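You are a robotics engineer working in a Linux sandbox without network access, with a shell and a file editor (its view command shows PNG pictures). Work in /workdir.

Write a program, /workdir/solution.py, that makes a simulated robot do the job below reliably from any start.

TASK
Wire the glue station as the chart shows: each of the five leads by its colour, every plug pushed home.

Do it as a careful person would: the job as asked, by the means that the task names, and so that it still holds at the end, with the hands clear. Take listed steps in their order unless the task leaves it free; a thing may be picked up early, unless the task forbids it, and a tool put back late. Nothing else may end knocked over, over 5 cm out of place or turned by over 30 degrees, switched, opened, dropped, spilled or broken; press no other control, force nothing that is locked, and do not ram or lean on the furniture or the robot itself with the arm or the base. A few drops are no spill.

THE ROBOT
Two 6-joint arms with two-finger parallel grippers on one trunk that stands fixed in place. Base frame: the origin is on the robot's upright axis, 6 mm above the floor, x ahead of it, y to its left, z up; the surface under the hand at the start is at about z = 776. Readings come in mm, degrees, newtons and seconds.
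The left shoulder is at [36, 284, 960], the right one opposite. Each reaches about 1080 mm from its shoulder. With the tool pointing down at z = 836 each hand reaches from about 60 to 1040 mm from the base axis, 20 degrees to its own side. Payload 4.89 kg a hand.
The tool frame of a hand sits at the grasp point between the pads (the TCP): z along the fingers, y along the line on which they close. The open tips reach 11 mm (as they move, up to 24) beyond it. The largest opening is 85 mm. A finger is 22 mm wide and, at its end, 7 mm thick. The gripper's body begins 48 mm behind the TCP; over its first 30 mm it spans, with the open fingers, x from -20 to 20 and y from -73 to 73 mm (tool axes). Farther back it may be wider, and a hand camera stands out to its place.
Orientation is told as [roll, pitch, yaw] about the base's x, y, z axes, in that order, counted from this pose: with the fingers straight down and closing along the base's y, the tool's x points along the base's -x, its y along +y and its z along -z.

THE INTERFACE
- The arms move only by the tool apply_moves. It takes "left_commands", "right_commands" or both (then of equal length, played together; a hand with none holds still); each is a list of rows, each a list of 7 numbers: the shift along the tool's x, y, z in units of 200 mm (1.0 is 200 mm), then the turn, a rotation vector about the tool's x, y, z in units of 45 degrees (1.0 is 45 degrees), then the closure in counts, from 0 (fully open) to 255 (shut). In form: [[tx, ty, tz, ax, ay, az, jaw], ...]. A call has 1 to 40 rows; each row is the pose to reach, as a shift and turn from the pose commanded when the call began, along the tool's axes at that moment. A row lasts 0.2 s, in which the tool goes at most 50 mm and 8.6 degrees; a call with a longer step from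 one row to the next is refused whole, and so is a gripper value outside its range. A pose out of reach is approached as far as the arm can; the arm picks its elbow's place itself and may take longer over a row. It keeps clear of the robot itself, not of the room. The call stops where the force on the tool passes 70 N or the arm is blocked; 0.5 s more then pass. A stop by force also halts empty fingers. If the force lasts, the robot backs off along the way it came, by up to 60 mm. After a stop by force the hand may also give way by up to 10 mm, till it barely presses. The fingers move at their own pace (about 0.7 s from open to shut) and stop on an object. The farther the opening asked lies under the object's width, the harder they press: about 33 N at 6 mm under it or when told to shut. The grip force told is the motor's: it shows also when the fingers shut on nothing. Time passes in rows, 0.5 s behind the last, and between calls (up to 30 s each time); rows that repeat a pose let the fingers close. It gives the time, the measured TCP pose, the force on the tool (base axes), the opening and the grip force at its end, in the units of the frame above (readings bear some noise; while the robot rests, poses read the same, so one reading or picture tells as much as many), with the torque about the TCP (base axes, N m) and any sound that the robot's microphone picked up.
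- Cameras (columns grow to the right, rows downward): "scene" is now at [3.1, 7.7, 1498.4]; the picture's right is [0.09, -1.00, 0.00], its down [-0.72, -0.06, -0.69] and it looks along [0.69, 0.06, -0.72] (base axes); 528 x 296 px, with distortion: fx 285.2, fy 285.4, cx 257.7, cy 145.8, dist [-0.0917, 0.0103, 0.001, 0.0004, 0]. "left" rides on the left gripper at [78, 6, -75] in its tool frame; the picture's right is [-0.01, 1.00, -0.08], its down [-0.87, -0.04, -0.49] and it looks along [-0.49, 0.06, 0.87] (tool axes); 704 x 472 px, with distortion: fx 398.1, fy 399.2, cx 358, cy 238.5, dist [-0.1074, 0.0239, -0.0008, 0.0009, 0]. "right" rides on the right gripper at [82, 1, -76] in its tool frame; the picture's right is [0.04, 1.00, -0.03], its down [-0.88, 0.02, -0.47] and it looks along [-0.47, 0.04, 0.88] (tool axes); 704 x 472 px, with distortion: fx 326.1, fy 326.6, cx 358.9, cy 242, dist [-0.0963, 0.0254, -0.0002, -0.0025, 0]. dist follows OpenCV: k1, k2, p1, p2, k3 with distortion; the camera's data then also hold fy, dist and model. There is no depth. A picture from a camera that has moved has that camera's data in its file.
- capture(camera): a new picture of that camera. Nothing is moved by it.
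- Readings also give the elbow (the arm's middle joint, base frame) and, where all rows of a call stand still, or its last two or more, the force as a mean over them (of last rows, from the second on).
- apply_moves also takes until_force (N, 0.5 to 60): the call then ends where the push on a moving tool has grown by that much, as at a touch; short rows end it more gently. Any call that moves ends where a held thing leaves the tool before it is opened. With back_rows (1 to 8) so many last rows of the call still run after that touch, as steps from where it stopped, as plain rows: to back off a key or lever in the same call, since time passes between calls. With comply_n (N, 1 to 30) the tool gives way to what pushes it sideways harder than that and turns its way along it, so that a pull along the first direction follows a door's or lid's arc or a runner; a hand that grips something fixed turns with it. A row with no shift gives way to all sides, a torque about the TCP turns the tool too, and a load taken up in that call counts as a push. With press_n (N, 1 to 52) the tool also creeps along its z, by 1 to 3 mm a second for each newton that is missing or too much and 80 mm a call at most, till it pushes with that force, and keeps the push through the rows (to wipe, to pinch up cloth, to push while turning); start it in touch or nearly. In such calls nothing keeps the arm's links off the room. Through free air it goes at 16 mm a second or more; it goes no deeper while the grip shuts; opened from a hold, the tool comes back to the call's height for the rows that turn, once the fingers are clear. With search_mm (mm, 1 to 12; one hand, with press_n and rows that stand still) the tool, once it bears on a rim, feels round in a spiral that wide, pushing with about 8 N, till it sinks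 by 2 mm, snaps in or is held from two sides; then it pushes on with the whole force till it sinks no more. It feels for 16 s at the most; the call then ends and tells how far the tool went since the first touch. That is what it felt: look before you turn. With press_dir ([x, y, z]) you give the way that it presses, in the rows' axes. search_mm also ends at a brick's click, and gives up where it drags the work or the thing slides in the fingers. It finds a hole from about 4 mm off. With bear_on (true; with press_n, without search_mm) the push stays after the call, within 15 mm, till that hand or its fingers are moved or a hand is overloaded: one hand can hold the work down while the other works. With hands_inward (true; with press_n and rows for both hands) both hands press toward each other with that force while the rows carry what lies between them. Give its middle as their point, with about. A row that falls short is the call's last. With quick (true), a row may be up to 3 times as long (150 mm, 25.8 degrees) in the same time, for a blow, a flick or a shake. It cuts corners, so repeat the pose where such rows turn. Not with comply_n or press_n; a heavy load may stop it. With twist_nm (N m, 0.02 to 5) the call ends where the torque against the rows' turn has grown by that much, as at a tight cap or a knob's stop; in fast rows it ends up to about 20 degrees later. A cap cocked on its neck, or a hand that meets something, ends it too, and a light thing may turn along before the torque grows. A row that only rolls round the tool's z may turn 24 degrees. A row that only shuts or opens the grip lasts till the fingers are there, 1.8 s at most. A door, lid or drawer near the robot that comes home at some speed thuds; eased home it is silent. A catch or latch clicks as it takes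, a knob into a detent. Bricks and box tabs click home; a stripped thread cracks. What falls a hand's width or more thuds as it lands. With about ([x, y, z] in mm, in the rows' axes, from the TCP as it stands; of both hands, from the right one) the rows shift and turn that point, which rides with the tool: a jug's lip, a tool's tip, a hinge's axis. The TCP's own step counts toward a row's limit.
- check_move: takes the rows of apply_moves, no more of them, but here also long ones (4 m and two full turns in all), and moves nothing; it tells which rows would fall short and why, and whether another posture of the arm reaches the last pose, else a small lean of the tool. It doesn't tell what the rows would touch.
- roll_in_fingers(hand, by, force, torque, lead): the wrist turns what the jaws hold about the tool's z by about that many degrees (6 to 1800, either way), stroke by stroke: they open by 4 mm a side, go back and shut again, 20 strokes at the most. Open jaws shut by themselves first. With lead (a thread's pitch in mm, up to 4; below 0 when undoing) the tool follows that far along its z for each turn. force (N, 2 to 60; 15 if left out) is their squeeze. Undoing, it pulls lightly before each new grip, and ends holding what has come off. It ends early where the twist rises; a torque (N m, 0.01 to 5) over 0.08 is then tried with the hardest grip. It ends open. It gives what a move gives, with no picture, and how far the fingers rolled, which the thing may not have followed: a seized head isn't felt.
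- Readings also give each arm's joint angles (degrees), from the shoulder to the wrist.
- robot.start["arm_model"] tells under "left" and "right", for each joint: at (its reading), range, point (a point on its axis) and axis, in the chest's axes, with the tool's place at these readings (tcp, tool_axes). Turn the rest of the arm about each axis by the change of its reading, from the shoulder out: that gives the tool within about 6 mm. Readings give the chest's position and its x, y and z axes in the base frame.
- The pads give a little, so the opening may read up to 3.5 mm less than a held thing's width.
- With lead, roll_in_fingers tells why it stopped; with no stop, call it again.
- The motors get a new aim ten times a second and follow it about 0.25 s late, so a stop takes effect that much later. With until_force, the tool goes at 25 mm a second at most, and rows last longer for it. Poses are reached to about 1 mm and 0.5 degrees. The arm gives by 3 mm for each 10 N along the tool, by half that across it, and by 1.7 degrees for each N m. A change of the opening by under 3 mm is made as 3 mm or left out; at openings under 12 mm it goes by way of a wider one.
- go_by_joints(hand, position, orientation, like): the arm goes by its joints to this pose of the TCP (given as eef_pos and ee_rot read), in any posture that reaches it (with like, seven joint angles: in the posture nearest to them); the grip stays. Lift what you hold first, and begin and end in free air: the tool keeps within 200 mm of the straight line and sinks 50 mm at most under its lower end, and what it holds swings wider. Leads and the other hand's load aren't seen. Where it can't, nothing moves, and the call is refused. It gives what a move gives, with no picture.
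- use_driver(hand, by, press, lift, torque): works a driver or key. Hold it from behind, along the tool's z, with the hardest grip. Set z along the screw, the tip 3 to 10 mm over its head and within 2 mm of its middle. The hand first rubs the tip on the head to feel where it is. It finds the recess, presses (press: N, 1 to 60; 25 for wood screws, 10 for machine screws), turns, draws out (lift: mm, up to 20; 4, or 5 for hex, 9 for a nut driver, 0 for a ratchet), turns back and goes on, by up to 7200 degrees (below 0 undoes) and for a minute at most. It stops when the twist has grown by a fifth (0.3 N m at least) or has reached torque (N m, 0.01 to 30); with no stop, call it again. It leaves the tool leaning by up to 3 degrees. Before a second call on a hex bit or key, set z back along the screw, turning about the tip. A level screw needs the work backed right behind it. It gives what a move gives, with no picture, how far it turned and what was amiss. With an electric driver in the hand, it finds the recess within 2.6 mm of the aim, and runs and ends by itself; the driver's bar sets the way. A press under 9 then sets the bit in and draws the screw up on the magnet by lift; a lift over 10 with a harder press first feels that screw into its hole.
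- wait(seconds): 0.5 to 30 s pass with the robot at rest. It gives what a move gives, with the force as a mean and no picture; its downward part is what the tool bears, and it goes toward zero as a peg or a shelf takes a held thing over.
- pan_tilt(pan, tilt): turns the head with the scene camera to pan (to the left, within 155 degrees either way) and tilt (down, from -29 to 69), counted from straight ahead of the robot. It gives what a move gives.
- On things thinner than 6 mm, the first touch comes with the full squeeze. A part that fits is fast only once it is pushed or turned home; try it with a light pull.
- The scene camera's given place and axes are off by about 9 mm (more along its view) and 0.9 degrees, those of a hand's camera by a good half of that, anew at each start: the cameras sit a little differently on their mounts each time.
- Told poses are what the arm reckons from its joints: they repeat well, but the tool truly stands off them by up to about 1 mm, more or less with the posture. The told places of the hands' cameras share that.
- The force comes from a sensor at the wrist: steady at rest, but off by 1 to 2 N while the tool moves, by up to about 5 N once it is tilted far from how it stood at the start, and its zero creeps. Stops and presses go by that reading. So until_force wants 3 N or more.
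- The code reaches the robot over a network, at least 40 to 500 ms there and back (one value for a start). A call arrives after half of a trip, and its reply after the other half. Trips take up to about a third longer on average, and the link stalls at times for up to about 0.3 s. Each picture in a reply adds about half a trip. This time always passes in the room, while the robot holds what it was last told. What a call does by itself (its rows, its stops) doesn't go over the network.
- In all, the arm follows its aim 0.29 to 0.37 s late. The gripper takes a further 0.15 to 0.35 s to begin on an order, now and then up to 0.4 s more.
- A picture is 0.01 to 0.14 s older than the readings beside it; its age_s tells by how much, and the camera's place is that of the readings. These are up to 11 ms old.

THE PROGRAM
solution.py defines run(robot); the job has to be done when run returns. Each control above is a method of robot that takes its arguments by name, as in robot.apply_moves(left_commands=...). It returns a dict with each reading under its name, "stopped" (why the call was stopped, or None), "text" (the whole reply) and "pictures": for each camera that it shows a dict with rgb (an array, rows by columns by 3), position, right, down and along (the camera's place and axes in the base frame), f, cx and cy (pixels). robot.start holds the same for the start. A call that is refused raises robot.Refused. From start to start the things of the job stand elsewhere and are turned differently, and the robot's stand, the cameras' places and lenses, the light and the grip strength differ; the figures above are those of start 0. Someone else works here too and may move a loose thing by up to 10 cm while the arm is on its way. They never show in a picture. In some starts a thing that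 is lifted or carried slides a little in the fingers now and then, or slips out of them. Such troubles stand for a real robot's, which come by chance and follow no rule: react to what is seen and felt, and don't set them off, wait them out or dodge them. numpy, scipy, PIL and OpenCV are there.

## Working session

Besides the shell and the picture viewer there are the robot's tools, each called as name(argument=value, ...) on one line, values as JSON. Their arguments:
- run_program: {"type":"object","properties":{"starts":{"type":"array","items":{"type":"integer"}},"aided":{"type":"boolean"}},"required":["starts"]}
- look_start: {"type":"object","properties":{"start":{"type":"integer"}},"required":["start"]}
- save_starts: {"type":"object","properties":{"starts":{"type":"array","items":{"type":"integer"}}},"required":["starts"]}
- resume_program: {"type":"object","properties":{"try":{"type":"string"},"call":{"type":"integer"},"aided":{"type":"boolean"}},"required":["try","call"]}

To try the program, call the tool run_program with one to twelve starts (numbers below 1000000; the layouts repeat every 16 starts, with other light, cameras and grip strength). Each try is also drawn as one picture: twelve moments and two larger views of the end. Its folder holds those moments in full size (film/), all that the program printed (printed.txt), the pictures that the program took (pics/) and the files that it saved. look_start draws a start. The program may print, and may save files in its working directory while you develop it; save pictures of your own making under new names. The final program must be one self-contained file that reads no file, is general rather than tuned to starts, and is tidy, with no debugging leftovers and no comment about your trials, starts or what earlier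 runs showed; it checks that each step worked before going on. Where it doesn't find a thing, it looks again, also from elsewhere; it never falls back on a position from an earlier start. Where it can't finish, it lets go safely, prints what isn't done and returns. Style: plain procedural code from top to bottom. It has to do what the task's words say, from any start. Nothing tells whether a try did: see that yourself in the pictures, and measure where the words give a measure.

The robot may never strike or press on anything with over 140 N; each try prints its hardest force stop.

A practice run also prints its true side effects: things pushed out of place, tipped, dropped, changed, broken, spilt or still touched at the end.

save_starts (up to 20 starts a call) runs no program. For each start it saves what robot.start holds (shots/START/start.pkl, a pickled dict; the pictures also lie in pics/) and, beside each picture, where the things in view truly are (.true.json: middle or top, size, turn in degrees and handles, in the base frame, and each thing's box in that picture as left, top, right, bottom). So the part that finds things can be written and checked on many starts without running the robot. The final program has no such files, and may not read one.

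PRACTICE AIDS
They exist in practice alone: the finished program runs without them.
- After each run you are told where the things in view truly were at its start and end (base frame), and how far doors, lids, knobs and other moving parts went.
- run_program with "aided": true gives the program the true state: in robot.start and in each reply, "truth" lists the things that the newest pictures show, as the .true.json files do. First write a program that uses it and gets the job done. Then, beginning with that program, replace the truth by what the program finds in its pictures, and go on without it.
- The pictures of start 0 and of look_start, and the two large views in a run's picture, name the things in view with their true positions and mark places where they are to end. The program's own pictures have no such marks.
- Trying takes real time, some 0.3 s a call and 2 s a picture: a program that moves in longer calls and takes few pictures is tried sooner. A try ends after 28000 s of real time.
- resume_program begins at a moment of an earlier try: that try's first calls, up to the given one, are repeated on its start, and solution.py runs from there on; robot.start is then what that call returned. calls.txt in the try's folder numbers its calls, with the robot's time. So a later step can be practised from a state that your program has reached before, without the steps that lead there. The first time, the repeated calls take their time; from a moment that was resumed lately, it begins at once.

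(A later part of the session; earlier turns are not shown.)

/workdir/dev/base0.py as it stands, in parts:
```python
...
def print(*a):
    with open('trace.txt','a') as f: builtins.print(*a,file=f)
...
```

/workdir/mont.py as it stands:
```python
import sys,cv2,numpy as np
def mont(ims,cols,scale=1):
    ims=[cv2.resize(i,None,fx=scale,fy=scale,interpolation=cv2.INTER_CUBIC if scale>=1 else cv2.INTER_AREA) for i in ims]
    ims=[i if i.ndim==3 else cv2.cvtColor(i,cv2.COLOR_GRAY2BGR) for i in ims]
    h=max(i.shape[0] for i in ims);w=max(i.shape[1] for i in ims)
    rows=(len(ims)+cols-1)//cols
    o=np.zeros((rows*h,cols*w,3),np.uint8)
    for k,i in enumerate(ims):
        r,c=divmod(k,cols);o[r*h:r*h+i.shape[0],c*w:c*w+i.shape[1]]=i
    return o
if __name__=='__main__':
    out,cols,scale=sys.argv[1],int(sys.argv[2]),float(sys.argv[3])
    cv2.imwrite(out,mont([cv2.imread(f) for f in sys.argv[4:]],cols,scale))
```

```bash
cd /workdir && sed -n 520,1030p solution.py
```

```text
        rgb[gaps] = sample(view["rgb"], project(view, points))[gaps]
        seen |= gaps
    rgb = cv2.GaussianBlur(rgb, (0, 0), 0.6)
    bench = rgb[seen & (before > 10) & (before < job["edge"])]
    if len(bench):
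        rgb = rgb / np.median(bench[bench.sum(1) >= np.median(bench.sum(1))] + 1, 0)
    inside = seen & (before > -70) & (before < job["edge"]) & (abs(along) < BENCH_SHAPE * job["edge"])
    shows = {colour: np.float32(layer * inside) for colour, layer in lead_colours(rgb).items()}
    return {"points": points, "seen": np.float32(seen), "shows": shows, "value": rgb.max(2),
            "eye": views[0]["place"], "rgb": rgb}


def bench_edge(job, view):
    """How far before the devices the bench ends."""
    before, along = np.mgrid[240:460, -250:251:10]
    points = (row_point(job, 0, 0, job["middle"][2] - SOCKET_HEIGHT)
              - before[..., None] * heading(job["yaw"]) + along[..., None] * heading(job["yaw"] + 90))
    brightness = np.median(sample(view["grey"], project(view, points)), 1)
    drop = 1 - brightness[4:] / (brightness[:-4] + 1)
    return float(before[np.argmax(drop > 0.5 * drop.max()) + 3, 0])


def map_values(top, layer, points):
    pixels = (points - top["points"][0, 0])[..., :2]
    return ndimage.map_coordinates(layer, [pixels[..., 1], pixels[..., 0]], order=1)


def plug_likeness(top, colour, middles, yaw, size=0.93):
    """How much the map looks like plug bodies with these middles that point this way."""
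    slant = ((middles - top["eye"]) / (top["eye"] - middles)[:, 2:])[:, None]
    aside = heading(yaw + 90) * np.hypot(1, slant @ heading(yaw + 90))[..., None]
    bulge = heading(yaw) * 4 * abs(slant @ heading(yaw))[..., None]

    def part(lengths, widths, shift=0):
        s, t = (np.reshape(grid, (-1, 1)) for grid in np.meshgrid(lengths, widths))
        return map_values(top, top["shows"][colour], middles[:, None] + size * s * heading(yaw) + t * aside + shift)

    body = part([-12, -8, -4, 0, 4, 8, 12], [-5, -3, 3, 5]).mean(1)
    flanks = part([-12, -6, 0, 6, 12], [-9, -7.5, 7.5, 9]).mean(1)
    front = part([15, 17, 19], [-4, 0, 4], bulge).mean(1)
    neck = part([-18, -21], [-1.5, 1.5]).mean(1) - part([-17, -20], [-6, 6], -bulge).mean(1)
    behind, ahead = (np.min([part([s], np.arange(-w, w + 1)).max(1) for s, w in cuts], 0)
                     for cuts in (((-24, 3), (-28, 7), (-32, 10)), ((20, 6), (25, 7), (30, 9), (36, 11))))
    return body - 0.45 * flanks - 0.4 * front + 0.2 * neck + 0.2 * ramp(behind, 0, 0.6) - 0.22 * ramp(ahead, 0.1, 0.6)


def true_yaw(top, middle, yaw):
    """The heading near yaw along which the body's faces and edges run."""
    s, t = np.mgrid[-10:10.1:1, -10:10.1:0.5][..., None]
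    ways = yaw + np.arange(-12, 12.1, 1)
    patches = [np.log(map_values(top, top["value"], middle + s * heading(way) + t * heading(way + 90)) + 0.1)
               for way in ways]
    return wrap(ways[np.argmin([abs(patch - np.median(patch, 0)).mean() for patch in patches])])


def body_front(top, colour, middle, yaw):
    """Where the plug's body ends and its pin begins."""
    slant = (middle - top["eye"]) / (top["eye"] - middle)[2]
    s, t = np.mgrid[6:24:0.5, -4:4.1:2][..., None]
    strips = map_values(top, top["shows"][colour], middle + s * heading(yaw) + t * heading(yaw + 90))
    end = 6 + 0.5 * np.minimum.accumulate((strips > 0.4).sum(1) >= 4).sum()
    return middle + np.clip(end - 4 * max(slant @ heading(yaw), 0), 10, 18) * heading(yaw)


def new_plug(colour, middle, yaw):
    return {"colour": colour, "middle": middle, "front": middle, "yaw": yaw, "score": 0.0,
            "pitch": 0.0, "raised": 0.0, "hanging": False}


def find_plugs(top, colour):
    """The plugs of one colour that lie wholly in a map, the clearest first."""
    thick = cv2.distanceTransform(np.uint8(cv2.blur(top["shows"][colour], (3, 3)) > 0.5), cv2.DIST_L2, 5) > 3.9
    thick &= ndimage.minimum_filter(top["seen"], 41, mode="constant") > 0
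    middles = top["points"][::2, ::2][thick[::2, ::2]]
    yaws = np.arange(0, 360, 10.0)
    scores = np.array([plug_likeness(top, colour, middles, yaw) for yaw in yaws])
    plugs = []
    while scores.size and scores.max() > 0.7:
        way, place = np.unravel_index(scores.argmax(), scores.shape)
        near = middles[place] + np.mgrid[-2.5:2.6:0.5, -2.5:2.6:0.5, 0:1].reshape(3, -1).T
        ways = yaws[way] + np.arange(-14, 14.1, 2)
        fine = np.max([[plug_likeness(top, colour, near, yaw, size) for yaw in ways] for size in (0.85, 1)], 0)
        weight = np.exp((fine - fine.max()) / 0.015)
        middle = np.average(near, 0, weight.sum(0))
        yaw = true_yaw(top, middle, np.average(ways, 0, weight.sum(1)))
        plugs.append(dict(new_plug(colour, middle, yaw), score=fine.max(), front=body_front(top, colour, middle, yaw)))
        offset = middles - middle
        scores[:, (abs(offset @ heading(yaw)) < 26) & (abs(offset @ heading(yaw + 90)) < 10)] = 0
    return sorted(plugs, key=lambda plug: -plug["score"])


def on_device(job, view, point):
    """Whether what the view shows at this point of the bench is a device's front, or a plug in it."""
    sight, ahead = (point - view["place"]) / length(point - view["place"]), heading(job["yaw"])
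    before, _ = row_place(job, point)
    face = point + sight * before / max(sight @ ahead, 0.05)
    sockets = job["sockets"]["left"]
    return (before < 3 and any(length((face - socket)[:2]) < 40 for socket in sockets.values())
            or any(length(np.cross(sockets[name] - 15 * ahead - point, sight)) < 10 for name in job["done"]))


def scan(job, views, middle, half):
    """A map of the bench with the plugs that lie on it."""
    top = top_view(job, views, middle, half)
    top["plugs"] = [plug for colour in WIRING for plug in find_plugs(top, colour)
                    if not any(on_device(job, view, plug["middle"]) for view in views)]
    return top


def same_plug(plugs, plug, within):
    """The one of the plugs that best matches this one, or None."""
    near = [other for other in plugs if other["colour"] == plug["colour"] and other["score"] > plug["score"] - 0.4
            and length(other["middle"] - plug["middle"]) < within]
    return max(near, key=lambda other: other["score"] - length(other["middle"] - plug["middle"]) / 30, default=None)


def follow_cable(top, plug):
    """Places 6 mm apart along the cable behind a plug, each with the heading back to the plug."""
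    layer = cv2.GaussianBlur(top["shows"][plug["colour"]], (0, 0), 1.8)
    point, yaw, trail = plug["middle"] - 22 * heading(plug["yaw"]), plug["yaw"], []
    turns, reach = np.arange(-80, 81, 5), np.array([4, 8, 12, 16])[:, None, None]
    while len(trail) < 60:
        values = map_values(top, layer, point - reach * heading(yaw + turns)).mean(0)
        best = np.argmax(values - (turns / 140) ** 2)
        if values[best] < 0.17:
            break
        yaw = wrap(yaw + turns[best])
        point = point - 6 * heading(yaw)
        trail.append((point, yaw))
    return trail


def hanging_ends(job, top, colour):
    """Stand-ins for a plug, wherever the cable of this colour runs over the bench's edge."""
    rim = np.array([row_point(job, job["edge"] - 14, along, top["points"][0, 0, 2]) for along in range(-560, 561)])
    labels, count = ndimage.label(map_values(top, top["shows"][colour], rim) > 0.5)
    outward = wrap(job["yaw"] + 180)
    ends = [dict(new_plug(colour, rim[labels == label + 1].mean(0) + 22 * heading(outward), outward), hanging=True)
            for label in range(count)]
    return [end for end in ends if len(follow_cable(top, end)) > 8]


def stroke(top, points, width):
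    """A mask of the map that covers a line through the points."""
    pixels = np.int32(np.round((np.array(points) - top["points"][0, 0])[:, :2]))
    return cv2.polylines(np.zeros_like(top["seen"]), [pixels], False, 1.0, width)


def pin_line(plug):
    return [plug["front"], plug["front"] + PINS[plug["colour"]] * heading(plug["yaw"])]


def without_shadows(top):
    shaded = ndimage.maximum_filter(sum(top["shows"][colour] for colour in HUES), 9) > 0.5
    return dict(top["shows"], black=ramp(top["shows"]["black"], 0.5, 1) * ~shaded)


def leads_gone(job, top, view):
    """The colours of the leads that no longer lie where the map has them."""
    rows, columns = np.array(top["seen"].shape) // 2
    now = top_view(job, [view], top["points"][rows, columns], (columns, rows))
    both = (ndimage.minimum_filter(now["seen"], 25) > 0) & (row_place(job, top["points"])[0] > 15)
    stays = {colour: ndimage.maximum_filter(now["shows"][colour], 25)[both & (top["shows"][colour] > 0.5)] > 0.3
             for colour in HUES}
    return {colour for colour, stay in stays.items() if stay.size > 900 and stay.mean() < 0.45}


def clutter(top, plug=None, places=60):
    """Where something lies on the bench, other than this plug and so many places along its cable."""
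    layers = without_shadows(top)
    pins = [stroke(top, pin_line(other), 6) for other in top["plugs"] if other is not plug and other["score"] > 1]
    if plug:
        rear = plug["middle"] - 12 * heading(plug["yaw"])
        cable = stroke(top, [rear] + [point for point, _ in follow_cable(top, plug)[:places]], 10)
        layers[plug["colour"]] = layers[plug["colour"]] * (1 - cable) * (1 - stroke(top, [rear, plug["front"]], 17))
        layers["black"] = layers["black"] * (1 - stroke(top, [rear] + pin_line(plug), 22))
    return np.float32(np.clip(sum(list(layers.values()) + pins), 0, 1))


# ---------------------------------------------------------------- surveying the station

def note_row(job, sockets):
    """Takes the row's middle and the way that it faces from the sockets."""
    x, y, _ = np.array(list(sockets.values())).T
    job["middle"] = np.mean([sockets[name] for name in TIMER], 0)
    job["yaw"] = -float(np.degrees(np.arctan(np.polyfit(y, x, 1)[0])))


def believable(job, mount, sockets, names):
    """Whether a fit found these sockets level, where the row was seen, with the camera on its mount."""
    return (all(name in sockets for name in names) and length(mount[:3]) < 35 and length(mount[3:]) < 4
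            and np.ptp([sockets[name][2] for name in names]) < 8
            and length(sockets[TIMER[2]] - job["middle"]) < 60)


def find_timer(job):
    """Looks over the bench from high up until three views agree on the timer's five sockets."""
    sightings = []
    for x, y, yaw in ((430, 260, 20), (520, 170, 8), (500, 200, 28), (420, 300, 35), (500, 280, 10),
                      (540, 160, -8), (540, 240, 20)):
        for hand, side in SIDE.items():
            move(job, hand, [(np.array([x, side * y, 1090.0]), -side * yaw, 22.0)], WIDE, rest=1)
            view = look(job, hand)
            spots = five_spots(view, 790)
            if spots is not None:
                sightings.append((view["place"], spots))
        points = timer_from(sightings)
        if points is not None:
            note_row(job, dict(zip(TIMER, points)))
            return True
    return False


def view_row(job, hand, along, yaw, tilt, distance):
    """Looks at a place in the row of sockets, from farther off if need be; gives a list of views."""
    target = row_point(job, 0, SIDE[hand] * along, job["middle"][2])
    for more in (0, 40, 80, 120):
        pose = looking_pose(job, hand, target, job["yaw"] + SIDE[hand] * yaw, tilt, distance + more)
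        if room_for(job, hand, shifted(pose, 12 * heading(job["yaw"])), WIDE):
            move(job, hand, [pose], WIDE, rest=2)
            return [look(job, hand)]
    return []


def survey_side(job, hand, back):
    """Calibrates one hand's camera and measures the timer and the devices on that side."""
    park(job, OTHER[hand])
    job["mount"][hand] = np.zeros(6)
    views, marks = [], []
    for yaw, tilt, distance in ((-10, 35, 290), (-35, 28, 270), (10, 38, 270), (-20, 40, 300), (0, 25, 300)):
        for view in view_row(job, hand, 0, yaw, tilt, distance + back) if len(views) < 3 else []:
            five = timer_rings(view, job["middle"], job["yaw"])
            if five is not None:
                marks += [(len(views), name, pixel) for name, pixel in zip(TIMER, project(view, five))]
                views.append(view)
                sockets = dict(zip(TIMER, five))
    if len(views) < 2:
        return False
    mount, sockets = measure_sockets(views, *adjust(views, marks, sockets), job["yaw"])
    if not believable(job, mount, sockets, TIMER):
        return False
    note_row(job, sockets)
    for along, yaw, tilt, distance in ((40, 0, 35, 170), (150, -35, 30, 200), (150, -10, 10, 200),
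                                       (170, 25, 35, 200), (240, 0, 35, 160), (320, -20, 10, 210),
                                       (330, 0, 42, 250), (390, 0, 35, 170), (360, 35, 30, 200)):
        views += view_row(job, hand, along, yaw, tilt, distance + back)
    mount, sockets = measure_sockets(views, mount, sockets, job["yaw"])
    if not believable(job, mount, sockets, TIMER):
        return False
    note_row(job, sockets)
    side = row_point(job, 0, SIDE[hand] * 390, job["middle"][2])
    found = lone_sockets([remounted(view, mount) for view in views], side, job["yaw"])
    sockets.update(name_sockets(found, DEVICES[hand]))
    mount, sockets = measure_sockets(views, mount, sockets, job["yaw"])
    if not believable(job, mount, sockets, TIMER + DEVICES[hand]):
        return False
    note_row(job, sockets)
    job["mount"][hand] = mount
    job["sockets"][hand] = sockets
    return True


def share_sockets(job):
    """Gives each hand the sockets that only the other has measured, allowing for the arms' offset."""
    for hand in SIDE:
        own, others = job["sockets"][hand], job["sockets"][OTHER[hand]]
        offset = np.mean([own[name] - others[name] for name in TIMER], 0)
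        own.update({name: place + offset for name, place in others.items() if name not in own})


def overview(job, hand, variant=0):
    """A map of the whole bench; each variant looks from another place."""
    before, along, yaw, tilt, distance = OVERVIEWS[variant % len(OVERVIEWS)]
    z = job["table"][hand] + PLUG_RADIUS
    target = row_point(job, before, SIDE[hand] * along, z)
    poses = (looking_pose(job, hand, target, job["yaw"] + SIDE[hand] * (yaw - turn), tilt + lean, distance - nearer)
             for lean in (0, 10, 20) for turn in (0, 20, 40) for nearer in (0, 60))
    pose = next((pose for pose in poses if room_for(job, hand, pose, WIDE)), job["aim"][hand])
    # A second view from the side shows what the fingers hide.
    beside, views = shifted(pose, SIDE[hand] * 135 * heading(job["yaw"] + 90)), []
    for place in [beside] * room_for(job, hand, beside, WIDE) + [pose]:
        travel(job, hand, place, WIDE)
        views.insert(0, look(job, hand))
    if "edge" not in job:
        job["edge"] = bench_edge(job, views[0])
    return scan(job, views, row_point(job, 160, 0, z), (290, 620))


def feel_table(job, hand):
    """Finds the bench's height by touching a free spot with the fingertips."""
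    job["table"][hand] = job["middle"][2] - SOCKET_HEIGHT
    top = overview(job, hand)
    space = free_space(top)
    spots = [row_point(job, before, SIDE[hand] * along, job["table"][hand])
             for before in range(100, 261, 20) for along in range(-40, 261, 20)]
    for spot in sorted(spots, key=lambda spot: -map_values(top, space, spot[None])[0]):
        pose = pinch_pose(spot, job["yaw"] - SIDE[hand] * 45, WORK_TILT, 13)
        if room_for(job, hand, pose, 13):
            travel(job, hand, shifted(pose, 14 * UP), 13)
            touched = move(job, hand, [shifted(pose, -16 * UP)], step=2, until_force=4)
            job["table"][hand] += job["aim"][hand][0][2] - pose[0][2]
            move(job, hand, [shifted(pose, 80 * UP)])
            return bool(touched)
    return False


# ---------------------------------------------------------------- planning grips

def tip_depth(tilt, opening):
    """How far the fingers' lowest corners lie below the TCP."""
    reach = 24.5 - (opening - 11.6) ** 2 / 420
    return reach * np.cos(np.radians(tilt)) + 11 * abs(np.sin(np.radians(tilt)))


def pinch_pose(point, yaw, tilt, opening):
    """The pose in which the fingertips stand on the bench to either side of the point."""
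    return point - 24 * np.sin(np.radians(tilt)) * heading(yaw) + tip_depth(tilt, opening) * UP, yaw, tilt


def hold_drop(plug, height, radius):
    """How far a plug that is taken with the TCP at this height will lie below the TCP once it is level."""
    sine, cosine = np.sin(np.radians(plug["pitch"])), np.cos(np.radians(plug["pitch"]))
    return (height - plug["raised"] - WORK_FRONT * sine) / cosine - radius


def work_point(plug):
    """Where the fingertips take a plug in order to plug it in."""
    tilt, pitch = WORK_TILT - plug["pitch"], np.radians(plug["pitch"])
    drop = hold_drop(plug, tip_depth(tilt, 13) + 1, PLUG_RADIUS)
    behind = WORK_FRONT * np.cos(pitch) - drop * np.sin(pitch) - 24 * np.sin(np.radians(tilt))
    return plug["front"] - behind * heading(plug["yaw"])


def home_pose(job, hand, name, drop=21.0):
    """The pose in which a plug that is held drop mm below the TCP is home in this socket."""
    return job["sockets"][hand][name] - WORK_FRONT * heading(job["yaw"]) + drop * UP, job["yaw"], WORK_TILT


def open_sockets(job, colour):
    return [name for name in WIRING[colour] if name not in job["done"]]


def leads_in_turn(job):
    """The unfinished leads: first one that is half done, last those that wait or have given much trouble."""
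    def turn(colour):
        trouble = 2 * max(job["setbacks"].count(colour) - 9, 0)
        return 5 * len(open_sockets(job, colour)) + trouble + 25 * (colour == LAST_LEAD and job["aside"] == "done")

    return sorted((colour for colour in WIRING if open_sockets(job, colour)), key=turn)


def goals_in_reach(job, hand, colour):
    """The places to which this hand can take the next plug of this colour."""
    names = open_sockets(job, colour)
    if colour == LAST_LEAD and job["aside"] == "due":
        if len(names) == 1:
            return [ASIDE] if hand == "left" else []
        names = names[:1]
    return [name for name in names
            if arm_points(job, hand, shifted(home_pose(job, hand, name), 10 * heading(job["yaw"]))) is not None]


def boots(job, colour):
    """Where the cable of this colour comes out of its plugs once they are in."""
    return np.array([job["sockets"]["left"][name] - 45 * heading(job["yaw"]) for name in WIRING[colour]])


def aside_point(job):
    """A place in the bench's left corner, beyond the last device."""
    along = max(row_place(job, socket)[1] for socket in job["sockets"]["left"].values())
    return row_point(job, job["edge"] - 110, along + 105, job["table"]["left"])


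def will_cover(job, colour, points):
    """Which of the points lie in the stretch of the bench that a lead spans after its turn."""
    ends = boots(job, colour)
    if colour == LAST_LEAD and job["aside"] == "due":
        ends[1] = aside_point(job)
    span = row_place(job, ends)[1]
    return abs(row_place(job, points)[1] - span.mean()) < np.ptp(span) / 2 + 45


def room_to_grip(job, hand, pose, opening):
    """Whether the hand can come down to this pose, clear of the plugs that are already in."""
    above = shifted(pose, -70 * tool_axes(*pose[1:])[:, 2])
    points = np.linspace(hand_outline(pose, opening), hand_outline(above, opening), 4).reshape(-1, 3)
    for name in job["done"]:
        offset = points - job["sockets"][hand][name]
        if ((offset @ heading(job["yaw"]) > -48) & (abs(offset @ heading(job["yaw"] + 90)) < 25)
                & (offset[:, 2] < 15)).any():
            return False
    return room_for(job, hand, pose, opening) and room_for(job, hand, above, opening)


def grip_choices(top, plug):
    """Ways to take a lead: (cost, point, heading of the lead there, mm behind the plug, turn, tilt, kind)."""
    yaw = plug["yaw"]
    choices = [(0, work_point(plug), yaw, 0, 0, WORK_TILT - plug["pitch"], "work")] * (plug["raised"] < 14)
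    for flip, tilt, skew in itertools.product((0, 180), (0, 15, 30, -15), (0, -20, 20, -40, 40)):
        cost = flip / 180 + abs(tilt) / 6 + (skew / 10) ** 2
        for back in (0, 7, -7):
            point = plug["middle"] - back * heading(yaw)
            choices.append((14 + cost + abs(back) / 3, point, yaw, back, flip + skew, tilt, "body"))
    if plug["hanging"]:
        choices = []
    for number, (point, way) in list(enumerate(follow_cable(top, plug)))[2::2]:
        for flip, tilt, skew in itertools.product((0, 180), (0, 15), (0, -35, 35)):
            cost = 24 + number / 2 + flip / 180 + abs(tilt) / 3 + abs(skew) / 6
            choices.append((cost, point, way, 28 + 6 * number, flip + skew, tilt, "cable"))
    return choices


def crowding(top, layer, point, yaw, width):
    """The cost of other things where the fingers take something this wide: most if they run across it."""
    def share(lowest, highest):
        s, t = np.mgrid[-12:12.1:2, lowest:highest:9j][..., None]
        return map_values(top, layer, point + s * heading(yaw) + t * heading(yaw + 90)).mean()

    left, right = (share(side * (width / 2 + 2), side * (width / 2 + 12)) for side in (1, -1))
    return 22 * (left + right) + 100 * min(left, right) + 80 * share(-width / 2 - 1, width / 2 + 1)


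def drawn_back(pose, grip):
    """Where the hand goes from this pose to draw a pin out from under another cable."""
    return shifted(pose, 2 * UP - grip["draw"] * heading(grip["yaw"] + grip["flip"]))


def cheapest_with_room(job, hand, grips):
    """The cheapest grip for which the hand has room, or None. One that cannot draw its pin free costs more."""
    best = None
    for grip in sorted(grips, key=lambda grip: grip["cost"]):
        if best and grip["cost"] >= best["cost"]:
            break
        grip["pose"] = pinch_pose(grip["point"], grip["yaw"], grip["tilt"], grip["opening"])
        if room_to_grip(job, hand, grip["pose"], grip["opening"]):
            if grip["draw"] and not room_to_grip(job, hand, drawn_back(grip["pose"], grip), 13):
                grip.update(cost=grip["cost"] + 20, draw=0)
            if not best or grip["cost"] < best["cost"]:
                best = grip
    return best


def choose_grip(job, hand, top, plug):
    """The best grip on a plug or its cable that leaves the fingers room, or None."""
    things, own = clutter(top, plug, 3), top["shows"][plug["colour"]]
    on_plug = things * stroke(top, [plug["front"], plug["middle"] - 14 * heading(plug["yaw"])], 12)
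    tall = np.maximum(ndimage.grey_opening(things, 7), 0.15 * things) + 2 * on_plug
    crossed = (things * stroke(top, pin_line(plug), 30)).sum() > 40
    direct = bool(goals_in_reach(job, hand, plug["colour"]))
    layers = {"work": things + 2 * on_plug, "body": tall, "cable": clutter(top)}
    # A cable counts towards its own crowding, and that much is let off.
    alone = np.percentile([crowding(top, own, *place, 13) for place in follow_cable(top, plug)] + [35], 20)
    hidden = 1 - ndimage.minimum_filter(top["seen"], 31, mode="constant")
    grips = []
    for cost, point, way, back, turn, tilt, kind in grip_choices(top, plug):
        yaw, skew = wrap(way + turn), np.radians(abs(wrap(2 * turn)) / 2)
        opening = 13 / np.cos(skew) + 22 * np.tan(skew) + 6
        if kind == "cable":
            crowd = max(crowding(top, layers[kind], point, way, 13) - min(1.1 * alone, 38), 0)
        else:
            crowd = crowding(top, layers[kind], point, yaw, opening - 6)
        # Where a grip has been tried before, what crowds it is the likely reason that it came to nothing.
        tries = sum(1 + (abs(yaw - angle) < 15) for place, angle in job["tried"] if length((point - place)[:2]) < 18)
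        blame = crowd if kind == "cable" or not tries else crowding(top, things, point, yaw, opening - 6)
        cost += crowd + tries * (3 + min(2 * blame, 10))
        cost += 30 * map_values(top, hidden, point[None])[0] + 14 * (kind == "work" and not direct)
        # Closing turns the lead into line with the fingers, which must not jam its ends against a device.
        flip = 180 * (turn > 90)
        ends = point + np.outer([back - 26, back + 18 + PINS[plug["colour"]]], heading(yaw + flip))
        if not skew or back > 60 or row_place(job, ends)[0].min() > 3:
            grips.append({"cost": cost, "kind": kind, "point": at_height(point, job["table"][hand]), "yaw": yaw,
                          "tilt": tilt, "opening": opening, "back": back, "flip": flip,
                          "draw": (PINS[plug["colour"]] + 22) * (crossed and kind != "cable")})
    return cheapest_with_room(job, hand, grips)


def free_space(top, plug=None):
    """How far each place of the map lies from the nearest thing."""
    return ndimage.distance_transform_edt((cv2.blur(clutter(top, plug), (3, 3)) < 0.4) & (top["seen"] > 0))


def hauling_spot(job, hand, plug, grip):
    """The pose to which to haul a cable that hangs over the edge: in, and towards its sockets."""
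    start = row_place(job, grip["point"])[1]
    goal = np.mean([row_place(job, job["sockets"][hand][name])[1] for name in WIRING[plug["colour"]]])
    poses = (pinch_pose(row_point(job, before, start + np.clip(goal - start, -most, most), job["table"][hand]),
                        grip["yaw"], grip["tilt"], 13) for before in (100, 140, 180) for most in (120, 60, 0))
    return next((pose for pose in poses if room_to_grip(job, hand, pose, 30)), None)


def aside_spot(job, hand, grip):
    """The pose in which to lay a held lead down so that its plug waits in the corner, or None."""
    poses = (pinch_pose(aside_point(job) - grip["back"] * heading(yaw), wrap(yaw + grip["flip"]), grip["tilt"], 13)
             for yaw in job["yaw"] + np.array([110, 80, 140, 170, 50, 195]))
    return next((pose for pose in poses if room_to_grip(job, hand, pose, 30)), None)


def free_spot(job, hand, top, plug, grip):
    """The pose in which to lay a held lead down so that its plug is easy to take, or None."""
    space = free_space(top, plug)
    middles = np.array([row_point(job, before, along, job["table"][hand])
                        for before in np.arange(90, job["edge"] - 50, 15) for along in range(-360, 361, 15)])
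    pull = at_height(plug["middle"], job["table"][hand]) - middles
    earlier = itertools.takewhile(lambda colour: colour != plug["colour"], leads_in_turn(job))
    covered, spots = sum(will_cover(job, colour, middles) for colour in earlier) > 0, []
    # A plug that is carried across another cable may hook its own cable round that one.
    crossed = map_values(top, clutter(top, plug), np.linspace(middles, middles + pull, 150)).mean(0) * length(pull)
    for yaw in job["yaw"] + np.arange(-105, 106, 15):
        line = np.arange(-35, 16 + PINS[plug["colour"]], 10)[:, None, None] * heading(yaw)
        cost = (np.maximum(38 - map_values(top, space, middles + line).min(0), 0) + length(pull) / 25
                + abs(wrap(yaw - plug["yaw"])) / 25 + abs(yaw - job["yaw"]) / 40 + 12 * covered + 0.6 * crossed
```

```bash
cd /workdir && sed -n 1030,1540p solution.py
```

```text
                + abs(wrap(yaw - plug["yaw"])) / 25 + abs(yaw - job["yaw"]) / 40 + 12 * covered + 0.6 * crossed
                + np.maximum(abs(row_place(job, middles)[0] - 165) - 25, 0) / 7 + 20 * (length(pull) < 40))
        if grip["back"] > 60:
            cost += 150 * (1 - pull @ heading(yaw) / (length(pull) + 1))
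        points = middles - grip["back"] * heading(yaw)
        cost += np.maximum(row_place(job, points)[0] - job["edge"] + 20, 0)
        spots += zip(cost, middles, points, itertools.repeat(yaw))
    takers = [taker for taker in SIDE if goals_in_reach(job, taker, plug["colour"])]
    for _, middle, point, yaw in sorted(spots, key=lambda spot: spot[0])[:4000]:
        pose = pinch_pose(point, wrap(yaw + grip["flip"]), grip["tilt"], 13)
        if abs(pose[1] - grip["yaw"]) > 200:
            continue
        if any(all(room_to_grip(job, taker, pinch_pose(middle, yaw + spring, WORK_TILT, 21), 21)
                   for spring in (-25, 25)) for taker in takers) and room_to_grip(job, hand, pose, 30):
            return pose
    return None


# ---------------------------------------------------------------- handling the leads

def opening_now(job, hand):
    return job["now"][hand + "_opening"]


def holding(job, hand):
    return job["now"][hand + "_grip_force"] > 2.5


def force_now(job, hand):
    return np.array(job["now"][hand + "_contact_force"], float)


def nudge(job, hand, shift, **options):
    return move(job, hand, [shifted(job["aim"][hand], shift)], **options)


def set_fingers(job, hand, opening):
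    return nudge(job, hand, 0 * UP, opening=opening, rest=2)


def heard(job, sound, since):
    return any(sound in noise for noise in job["sounds"][since:])


def inspect_plug(job, hand, plug, grip):
    """Looks at a plug from close by; gives the map and the plug in it, which may be None."""
    target = at_height((plug["middle"] + grip["point"]) / 2, job["table"][hand] + PLUG_RADIUS)
    poses = (looking_pose(job, hand, target, grip["yaw"] + share * (job["yaw"] - grip["yaw"]), tilt, distance)
             for distance in (235 + grip["back"] / 2, 360) for tilt in (3, 15, 28) for share in (0, 0.3, 0.6, 1))
    pose = next((pose for pose in poses if room_for(job, hand, pose, WIDE)), None)
    if pose is not None:
        travel(job, hand, pose, WIDE)
    top = scan(job, [look(job, hand)], target, (170, 170))
    return top, same_plug(hanging_ends(job, top, plug["colour"]) if plug["hanging"] else top["plugs"], plug, 30)


def measure_lie(job, hand, top, plug):
    """Looks at a plug from both sides to see how far it dips its pin and how high it lies."""
    above, eyes, sights = job["aim"][hand], [top["eye"]], [plug]
    for side in (-90, 90):
        poses = (shifted(above, far * heading(plug["yaw"] + side)) for far in (110, 75, 40))
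        for pose in (pose for pose in poses if room_for(job, hand, pose, WIDE)):
            move(job, hand, [pose], rest=1)
            view = look(job, hand)
            seen = same_plug(find_plugs(top_view(job, [view], plug["middle"], (70, 70)), plug["colour"]), plug, 20)
            if seen and abs(wrap(seen["yaw"] - plug["yaw"])) < 25:
                eyes.append(view["place"])
                sights.append(seen)
                break
    if length(np.ptp(eyes, 0)) < 70:
        return
    lines = np.array([seen["middle"] for seen in sights]) - eyes
    axis = np.linalg.svd(np.cross(lines, heading([seen["yaw"] for seen in sights])))[2][-1]
    pitch = np.degrees(np.arcsin(-axis[2])) * np.sign(axis @ heading(plug["yaw"]))
    # A slanting plug has its middle off the bench, by about a millimetre for four degrees.
    rise = triangulate(np.array(eyes), lines)[0][2] - plug["middle"][2]
    if pitch > 3.2:
        plug["pitch"] = min(pitch, 4 + 3.7 * max(rise, 0), 30)
    elif pitch < -3.2 and rise > 2.2:
        plug["pitch"] = max(1.25 * pitch, -3.7 * rise, -20)
    slope = np.sin(np.radians(plug["pitch"]))
    lift = rise - 15 * abs(slope)
    plug["raised"] = float(lift * (lift > 3.5) + 28 * max(-slope, 0))
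    plug["front"] = plug["front"] + lines[0] * plug["raised"] / lines[0, 2]


def let_go(job, hand):
    """Opens the fingers a little, draws them back along their own line and sheds any cable."""
    set_fingers(job, hand, max(opening_now(job, hand), 12) + 9)
    nudge(job, hand, -65 * tool_now(job, hand)[1][:, 2], step=18, until_force=SNAG)
    if row_clearance(job, hand_outline(job["aim"][hand], WIDE)).min() > 3:
        set_fingers(job, hand, WIDE)


def get_clear(job, hand):
    """Raises the open hand slowly out of the leads' reach, and slips off a loop that holds a finger."""
    low = job["aim"][hand]
    before, along = row_place(job, low[0])
    highs = ((row_point(job, max(before, out), share * along, job["middle"][2] + 280), *low[1:])
             for out in (130, 230) for share in (1, 0.5, 0))
    high = next((pose for pose in highs if room_for(job, hand, pose, WIDE)), low)
    for aside, twirl in ((80, 0), (-80, 0), (0, 70), (0, -70)):
        if not move(job, hand, [high], until_force=SNAG):
            return
        slack = (low[0] + aside * heading(job["yaw"] + 90), low[1] + twirl, low[2])
        move(job, hand, [low] + [slack] * room_to_grip(job, hand, slack, WIDE), until_force=SNAG)


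def spread_fingers(job, hand, openings, sink):
    """Presses on what the fingertips stand on and opens them step by step, which draws it aside."""
    nudge(job, hand, -2.7 * UP, rest=1)
    for opening in openings:
        nudge(job, hand, -sink * UP, opening=opening, rest=2)


def reach_down(job, hand, grip):
    """Lowers the fingertips beside a lead and clears away what they land on; gives their height left."""
    pose, opening, body = grip["pose"], grip["opening"], grip["kind"] == "body"
    spread = next((opening + more for more in (20, 13, 7) if room_to_grip(job, hand, pose, opening + more)), opening)
    for strokes_left in (4, 3, 2, 1, 0):
        move(job, hand, [shifted(pose, (3.5 if body else -5) * UP)], step=2.5, until_force=4)
        left = job["aim"][hand][0][2] - pose[0][2]
        if left < (5.5 if body else 2.2) or not strokes_left:
            return left
        above = shifted(pose, (left + 12) * UP)
        if left > 6.5 and grip["kind"] != "cable" and strokes_left % 2 == 0:
            # From the top of a plug the fingertips slide down its sides and get behind its neighbour.
            move(job, hand, [above])
            set_fingers(job, hand, 6)
            move(job, hand, [pose], step=2.5, until_force=4)
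            spread_fingers(job, hand, (9.3, 12.6, 16, spread), 1.5)
        else:
            spread_fingers(job, hand, (spread,), 1)
        move(job, hand, [above])
        set_fingers(job, hand, opening)


def take(job, hand, grip):
    """Grips a lead on the bench; gives the TCP's height above the bench, or None if nothing is held."""
    job["tried"].append((grip["point"], grip["yaw"]))
    if travel(job, hand, shifted(grip["pose"], 24 * UP), grip["opening"]):
        return None
    left, depth = reach_down(job, hand, grip), 0.7 + tip_depth(grip["tilt"], 12)
    # Fingertips that stand higher than a plug's flanks would ride over it.
    if left < 6:
        # The fingers grow longer as they close, so they need a little room above what they touched.
        nudge(job, hand, (depth - tip_depth(grip["tilt"], grip["opening"])) * UP)
        set_fingers(job, hand, 2 if grip["kind"] == "cable" else 9)
    if not holding(job, hand):
        let_go(job, hand)
        return None
    if grip["kind"] == "work":
        set_fingers(job, hand, 5)
    if grip["draw"]:
        move(job, hand, [drawn_back(job["aim"][hand], grip)], until_force=SNAG)
    return depth + left * (abs(left) > 2)


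def carry(job, hand, pose):
    """Carries a held lead low over the others to a pose; tells whether it got there, held as before."""
    width, ends = opening_now(job, hand), []
    for position, yaw, tilt in (job["aim"][hand], pose):
        over = at_height(position, job["middle"][2] + 55)
        away = over - max(100 - row_place(job, over)[0], 0) * heading(job["yaw"])
        ends.append([(over, yaw, tilt), (away, yaw, tilt)])
    stopped = move(job, hand, ends[0] + ends[1][::-1] + [pose], step=25, rest=1, until_force=SNAG)
    return not stopped and holding(job, hand) and opening_now(job, hand) > width - 3


def swing_over(job, hand, pose, boot, leash):
    """Takes a held lead to high above a pose, with the cable lifted off the bench right up to its other boot."""
    arch = []
    for point in np.linspace(np.hstack(job["aim"][hand]), np.hstack(pose), 7):
        before, along = row_place(job, point[:3])
        place = row_point(job, max(before, 170), along, boot[2])
        rise = np.sqrt(np.clip(leash ** 2 - length(place - boot) ** 2, 100 ** 2, 370 ** 2))
        highs = [(place + share * rise * UP, *point[3:]) for share in (1, 0.8, 0.6)]
        arch += [high for high in highs if room_for(job, hand, high, 13)][:1]
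    off = shifted(job["aim"][hand], max(boot[2] + 50 - job["aim"][hand][0][2], 0) * UP)
    return not move(job, hand, [off] + arch, step=25, until_force=SNAG)


def draw_loop_away(job, hand, colour, plugs):
    """Draws the slack of a held lead out to the right, if as a loop it would lie on the other plugs."""
    ends = boots(job, colour)
    if (len(open_sockets(job, colour)) > 1 or length(ends[0] - ends[1]) > 200
            or all(plug["colour"] == colour or length(plug["middle"] - ends.mean(0)) > 350 for plug in plugs)):
        return
    along = row_place(job, ends[1])[1] - (170 if hand == "right" else 20)
    pose = (row_point(job, 200, along, job["middle"][2] + 55), job["yaw"] - 45, WORK_TILT)
    if room_for(job, hand, pose, 13) and carry(job, hand, pose):
        swing_over(job, hand, pose, ends[0], LEASH)


def lay_down(job, hand, poses):
    """Lays the held lead down at the first of the poses that it can be carried to, and gives that pose."""
    there = next((pose for pose in filter(None, poses)
                  if holding(job, hand) and carry(job, hand, shifted(pose, 18 * UP))), None)
    position, yaw, tilt = job["aim"][hand]
    low = (at_height(position, job["table"][hand] + tip_depth(tilt, 13) + 1.5), yaw, tilt)
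    if holding(job, hand) and (there or room_for(job, hand, low, 22)):
        move(job, hand, [low], step=3, until_force=4)
    let_go(job, hand)
    return there


def lay_aside(job, hand, top, grip, corner):
    """Swings the free end of the last lead over to the corner, unless another lead hangs on it."""
    boot, leash = boots(job, LAST_LEAD)[0], LEASH - grip["back"]
    early = 0.8 * np.hstack(grip["pose"]) + 0.2 * np.hstack(corner)
    free = swing_over(job, hand, (early[:3], *early[3:]), boot, leash)
    if leads_gone(job, top, look(job, OTHER[hand])) - {LAST_LEAD}:
        job["aside"], free = "off", False
    if lay_down(job, hand, [free and swing_over(job, hand, corner, boot, leash) and corner, grip["pose"]]) is corner:
        job["aside"] = "done"


# ---------------------------------------------------------------- plugging in

def short_of(job, hand, pose):
    return (pose[0] - tool_now(job, hand)[0]) @ heading(job["yaw"])


def push(job, hand, goal, limit, zero):
    """Pushes towards a pose until the plug snaps home or the load is limit newtons over zero.

    A side load jams the pin, so each step also gives way to the sideways force.
    """
    ahead, since = heading(job["yaw"]), len(job["sounds"])
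    for _ in range(40):
        force, way = force_now(job, hand) - zero, goal[0] - tool_now(job, hand)[0]
        load = -force @ ahead
        if load > (12 if heard(job, "snap", since) else limit) or way @ ahead < 0 or length(np.cross(way, ahead)) > 4.5:
            break
        step = np.clip((limit + 2 - load) / 3, 0.7, 2.5)
        if nudge(job, hand, step * ahead + np.clip((force + load * ahead) / 7, -1.2, 1.2), rest=1):
            break


def ease_off(job, hand, zero):
    ahead = heading(job["yaw"])
    nudge(job, hand, min((force_now(job, hand) - zero) @ ahead, 0) / 3.2 * ahead)


def wiggle(job, hand, radius):
    """Takes the hand once round a small circle about the plug's axis, upwards first."""
    aim, aside = job["aim"][hand], heading(job["yaw"] + 90)
    ring = [shifted(aim, radius * (np.cos(turn) * UP + np.sin(turn) * aside)) for turn in np.radians(range(0, 361, 40))]
    move(job, hand, ring + [aim], step=2, rest=1)


def push_boot(job, hand, name, short, drop):
    """Takes a plug in its socket by the boot, where the fingers bear on its back, and pushes hard.

    Tells whether there was a plug to push.
    """
    ahead, level = heading(job["yaw"]), home_pose(job, hand, name, drop)
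    goal, since = shifted(level, -14 * ahead), len(job["sounds"])
    for behind in short + np.array([31, 39, 47, 55]):
        set_fingers(job, hand, 22)
        move(job, hand, [shifted(level, -behind * ahead)], step=8)
        set_fingers(job, hand, 8)
        if opening_now(job, hand) < 10.5:
            break
    zero = force_now(job, hand)
    if not move(job, hand, [goal], step=2, until_force=4):
        return False
    set_fingers(job, hand, 1)
    for limit, radius in ((42, 2), (46, 3.5), (52, 2.5), (55, 4.5)):
        push(job, hand, goal, limit, zero)
        if not heard(job, "snap", since):
            wiggle(job, hand, radius)
        if heard(job, "snap", since):
            break
    ease_off(job, hand, zero)
    return True


def find_hole(job, hand, colour, home):
    """Sets the held plug into the socket that it stands before; tells whether it went in."""
    ahead, aside = heading(job["yaw"]), heading(job["yaw"] + 90)
    clear = -(1.15 * PINS[colour] + 5) * ahead
    for up, left in ((0.7, 0), (3.5, 0), (-2.2, 0), (6, 0), (0.7, 2.7), (0.7, -2.7)):
        aim = shifted(home, up * UP + left * aside)
        move(job, hand, [shifted(aim, clear)], rest=1)
        zero, since = force_now(job, hand), len(job["sounds"])
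        move(job, hand, [aim], step=2, until_force=5)
        push(job, hand, shifted(aim, 4 * ahead), 20, zero)
        ease_off(job, hand, zero)
        # A pin that has found the hole resists a light pull.
        if heard(job, "snap", since) or nudge(job, hand, -6 * ahead, step=0.8, until_force=5):
            return True
        move(job, hand, [shifted(aim, clear)], step=8)
        if opening_now(job, hand) < 10:
            break
    return False


def plug_in(job, hand, colour, name, drop, plugs):
    """Pushes the held plug home in a socket and lets go; False if it never got into the hole."""
    draw_loop_away(job, hand, colour, plugs)
    home, since = home_pose(job, hand, name, drop), len(job["sounds"])
    ready = shifted(home, -(1.15 * PINS[colour] + 10) * heading(job["yaw"]))
    if not (holding(job, hand) and carry(job, hand, ready) and find_hole(job, hand, colour, home)):
        return False
    short = max(short_of(job, hand, home), 0)
    if all(heard(job, "snap", since) or push_boot(job, hand, name, short, level) for level in BOOT_DROPS):
        job["done"].add(name)
        job["snapped"][name] = heard(job, "snap", since)
    let_go(job, hand)
    return True


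def looks_home(job, hand, name, colour):
    """Looks down at a socket; tells whether a plug of this colour covers its middle and stands out from it."""
    socket, ahead, aside = job["sockets"][hand][name], heading(job["yaw"]), heading(job["yaw"] + 90)
    poses = (looking_pose(job, hand, socket, job["yaw"], tilt, distance)
             for tilt in (5, 12, 20, 28, 36) for distance in (250, 300))
    pose = next((pose for pose in poses if room_for(job, hand, pose, WIDE)), None)
    if pose is None:
        return False
    travel(job, hand, pose, WIDE)
    top = top_view(job, [look(job, hand)], socket - 40 * ahead, (110, 90))
    layer = ramp(top["value"], 0.7, 0.5) if colour == "black" else lead_hues(top["rgb"])[colour]
    s, t = np.mgrid[-2:2.1:1, -3:3.1:1][..., None]
    shares = [map_values(top, layer, socket - (out + s) * ahead + t * aside).mean() for out in (0, 23, 27, 31)]
    return shares[0] > 0.7 and np.median(shares[1:]) > 0.6


def check_socket(job, colour, name):
    """Looks at a plug that was put in. If it does not look home, pushes it again or finds it gone."""
    hand = "left" if row_place(job, job["sockets"]["left"][name])[1] > 20 else "right"
    if looks_home(job, hand, name, colour) and job["snapped"][name]:
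        return
    since = len(job["sounds"])
    travel(job, hand, shifted(home_pose(job, hand, name, 45), -40 * heading(job["yaw"])), 22)
    if not push_boot(job, hand, name, 0, BOOT_DROPS[0]):
        job["done"].remove(name)
    job["snapped"][name] |= heard(job, "snap", since)
    let_go(job, hand)


# ---------------------------------------------------------------- the job

def new_job(robot):
    """Everything that is known about the robot and the station."""
    job = {"robot": robot, "now": dict(robot.start), "sounds": [], "sockets": {hand: {} for hand in SIDE},
           "done": set(), "snapped": {}, "tried": [], "doubts": [], "setbacks": [], "aside": "due", "hand": "right",
           "table": {}, "arms": {}, "aim": {}, "lean": {}, "jaw": {}, "mount": {}, "camera": {}}
    for hand in SIDE:
        job["arms"][hand] = {key: np.array(value, float) for key, value in robot.start["arm_model"][hand].items()}
        job["aim"][hand] = (None, 0.0, 0.0)
        job["aim"][hand] = pose_now(job, hand)
        job["lean"][hand], job["jaw"][hand], job["mount"][hand] = 0.0, 0.0, np.zeros(6)
        position, axes = tool_now(job, hand)
        job["camera"][hand] = (np.array(robot.start["pictures"][hand]["position"]) - position) @ axes
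    return job


def survey(job):
    """Measures the sockets and the bench; tells whether that worked."""
    if not find_timer(job):
        return False
    for hand in SIDE:
        if not any(survey_side(job, hand, back) for back in (0, 30, 60)) or not feel_table(job, hand):
            return False
    share_sockets(job)
    return True


def loose_plugs(job, top, least):
    """The plugs in the map that still have to go in: the clear ones first, and those near the devices."""
    def belief(plug):
        return plug["score"] - 0.15 * sum(length(plug["middle"] - place) < 15 for place in job["doubts"])

    plugs = []
    for colour in WIRING:
        own = [plug for plug in top["plugs"] if plug["colour"] == colour and belief(plug) > least]
        plugs += sorted(own, key=belief, reverse=True)[:len(open_sockets(job, colour))]
    return sorted(plugs, key=lambda plug: max(1.1 - belief(plug), 0) + row_place(job, plug["middle"])[0] / 30000)


def in_the_way(job, plugs, colour):
    """The other leads' plugs that would be hard to get at under this lead, the outermost first."""
    return [plug for plug in sorted(plugs, key=lambda plug: -row_place(job, plug["middle"])[0])
            if len(open_sockets(job, colour)) == 2 and plug["colour"] != colour and plug["score"] > 1
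            and job["setbacks"].count(plug["colour"]) < 4
            and row_place(job, plug["middle"])[0] < 100 and will_cover(job, colour, plug["middle"])]


def best_grip(job, top, plug):
    """The hand that takes this plug most easily and its grip, or None."""
    rightward = plug["yaw"] / 90 - plug["middle"][1] / 200
    grips = [(hand, choose_grip(job, hand, top, plug)) for hand in SIDE]
    return min((pair for pair in grips if pair[1]), default=None,
               key=lambda pair: pair[1]["cost"] + SIDE[pair[0]] * rightward)


def goal_for(job, hand, plug, plugs):
    """The goal in this hand's reach that keeps the lead's two ends from crossing, or None."""
    names = goals_in_reach(job, hand, plug["colour"])
    for other in plugs:
        if other is not plug and other["colour"] == plug["colour"]:
            leftward = heading(plug["yaw"] + 90) + heading(other["yaw"] + 90)
            names = names[::-1] if (other["middle"] - plug["middle"]) @ leftward > 0 else names
    return next(iter(names), None)


def work_on(job, hand, top, plugs, plug, grip, name):
    """Takes a plug to the named goal, or else lays it where that is easier; tells whether it got to the goal."""
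    colour = plug["colour"]
    near, close = inspect_plug(job, hand, plug, grip) if grip["back"] < 130 else (top, plug)
    grip = close and choose_grip(job, hand, near, close)
    if grip and grip["kind"] == "work" and name:
        measure_lie(job, hand, near, close)
        grip = choose_grip(job, hand, near, close)
    height = grip and take(job, hand, grip)
    if not grip or (height and grip["kind"] != "cable" and opening_now(job, hand) < 10.5):
        job["doubts"].append(plug["middle"])
    if not height:
        return False
    corner = name == ASIDE and grip["back"] < 130 and not plug["hanging"] and aside_spot(job, hand, grip)
    if corner:
        lay_aside(job, hand, top, grip, corner)
    elif not (grip["kind"] == "work" and name and 10.5 < opening_now(job, hand) < 15
              and plug_in(job, hand, colour, name, hold_drop(close, height, opening_now(job, hand) / 2), plugs)):
        spot = hauling_spot(job, hand, plug, grip) if plug["hanging"] else free_spot(job, hand, top, plug, grip)
        lay_down(job, hand, [spot, grip["pose"]])
    if job["done"] and (name not in job["done"] or grip["cost"] > 3):
        get_clear(job, hand)
    return job["aside"] == "done" if name == ASIDE else name in job["done"]


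def review_waiting(job, plugs):
    """The last lead does not wait if it will not go to the corner, or if another lead draws it out of there."""
    strayed = any(plug["colour"] == LAST_LEAD and plug["score"] > 1.1
                  and length(plug["middle"] - aside_point(job)) > 180 for plug in plugs)
    if (job["aside"] == "done" and strayed) or (job["aside"] == "due" and job["setbacks"].count(LAST_LEAD) > 9):
        job["aside"] = "off"


def next_step(job, misses):
    """Looks over the bench and does the next thing for the lead in turn; tells whether there was one."""
    if misses:
        job["hand"] = OTHER[job["hand"]]
    top = overview(job, job["hand"], misses // 2)
    plugs = loose_plugs(job, top, 0.95 if misses < 4 else 0.7)
    review_waiting(job, plugs)
    for colour in leads_in_turn(job)[:1 if misses < 6 else None]:
        own = [plug for plug in plugs if plug["colour"] == colour]
        if misses > 3 and len(own) < len(open_sockets(job, colour)):
            own += hanging_ends(job, top, colour)
        for plug in in_the_way(job, plugs, colour) + own:
            chosen = best_grip(job, top, plug)
            if chosen:
                hand, grip = chosen
                name = goal_for(job, hand, plug, plugs) if plug["colour"] == colour else None
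                job["hand"] = hand
                if not work_on(job, hand, top, plugs, plug, grip, name):
                    job["setbacks"].append(plug["colour"])
                return True
    return False


def wire(job):
    """Works until every plug is in and has been seen there, or nothing more can be done."""
    misses, since = 0, len(job["sounds"])
    for _ in range(90):
        misses = 0 if next_step(job, misses) else misses + 1
        if misses == 6:
            job["doubts"].clear()
        if not leads_in_turn(job) or heard(job, "pop", since):
            since = len(job["sounds"])
            for colour in WIRING:
                for name in job["done"].intersection(WIRING[colour]):
                    check_socket(job, colour, name)
        if not leads_in_turn(job) or misses > 3 * len(OVERVIEWS):
            return


def report(job):
    for colour in WIRING:
        for name in WIRING[colour]:
            if name not in job["done"]:
                print(f"Not done: the {colour} lead is not plugged into {name}.")
            elif not job["snapped"][name]:
                print(f"Not done: the {colour} plug in {name} did not snap home.")


def run(robot):
    job = new_job(robot)
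    try:
        if survey(job):
            wire(job)
        else:
            print("The sockets and the bench could not be measured.")
    except robot.Refused as refusal:
        print("The robot refused a move:", refusal)
    for hand in SIDE:
        if holding(job, hand):
            lay_down(job, hand, [])
        park(job, hand)
    report(job)
```

```bash
cd /workdir && cat runs/032_start78/pics/002_left.json | head -c 900; echo; python - <<'E'
import glob,json,cv2,numpy as np,re
from mont import mont
ims=[]
for r,t in (('78',365),('82',194),('87',560)):
    caps=[float(l.split()[1]) for l in open(f'runs/032_start{r}/calls.txt') if 'capture' in l]
    fs=[f for f in sorted(glob.glob(f'runs/032_start{r}/pics/*.png'),key=lambda f:int(f.split('/')[-1].split('_')[0])) if '/000_' not in f]
    print(r,len(caps),len(fs))
    k=np.searchsorted(caps,t-1)
    for i in (k-5,k-4,k-1,k,k+1,k+2):
        im=np.ascontiguousarray(cv2.imread(fs[i])[::-1,::-1]); im=cv2.resize(im,(600,400))
        cv2.putText(im,f'{r} {caps[i]} {fs[i].split("/")[-1]}',(3,20),0,0.6,(255,0,255),2);ims.append(im)
cv2.imwrite('v/w1.png',mont(ims[:6],3,1.0));cv2.imwrite('v/w2.png',mont(ims[6:12],3,1.0));cv2.imwrite('v/w3.png',mont(ims[12:],3,1.0))
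E
```

```text
{"position": [330.3, 290.0, 1128.7], "right": [0.2529, 0.9663, -0.048], "down": [0.6785, -0.1418, 0.7208], "along": [0.6897, -0.2147, -0.6916], "f": 429.1, "cx": 373.1, "cy": 231.3, "fy": 427.0, "dist": [-0.1458, 0.0365, -0.0021, -0.0005, 0], "model": "radial", "age_s": 0.02}
78 103 103
82 108 108
87 127 127
```

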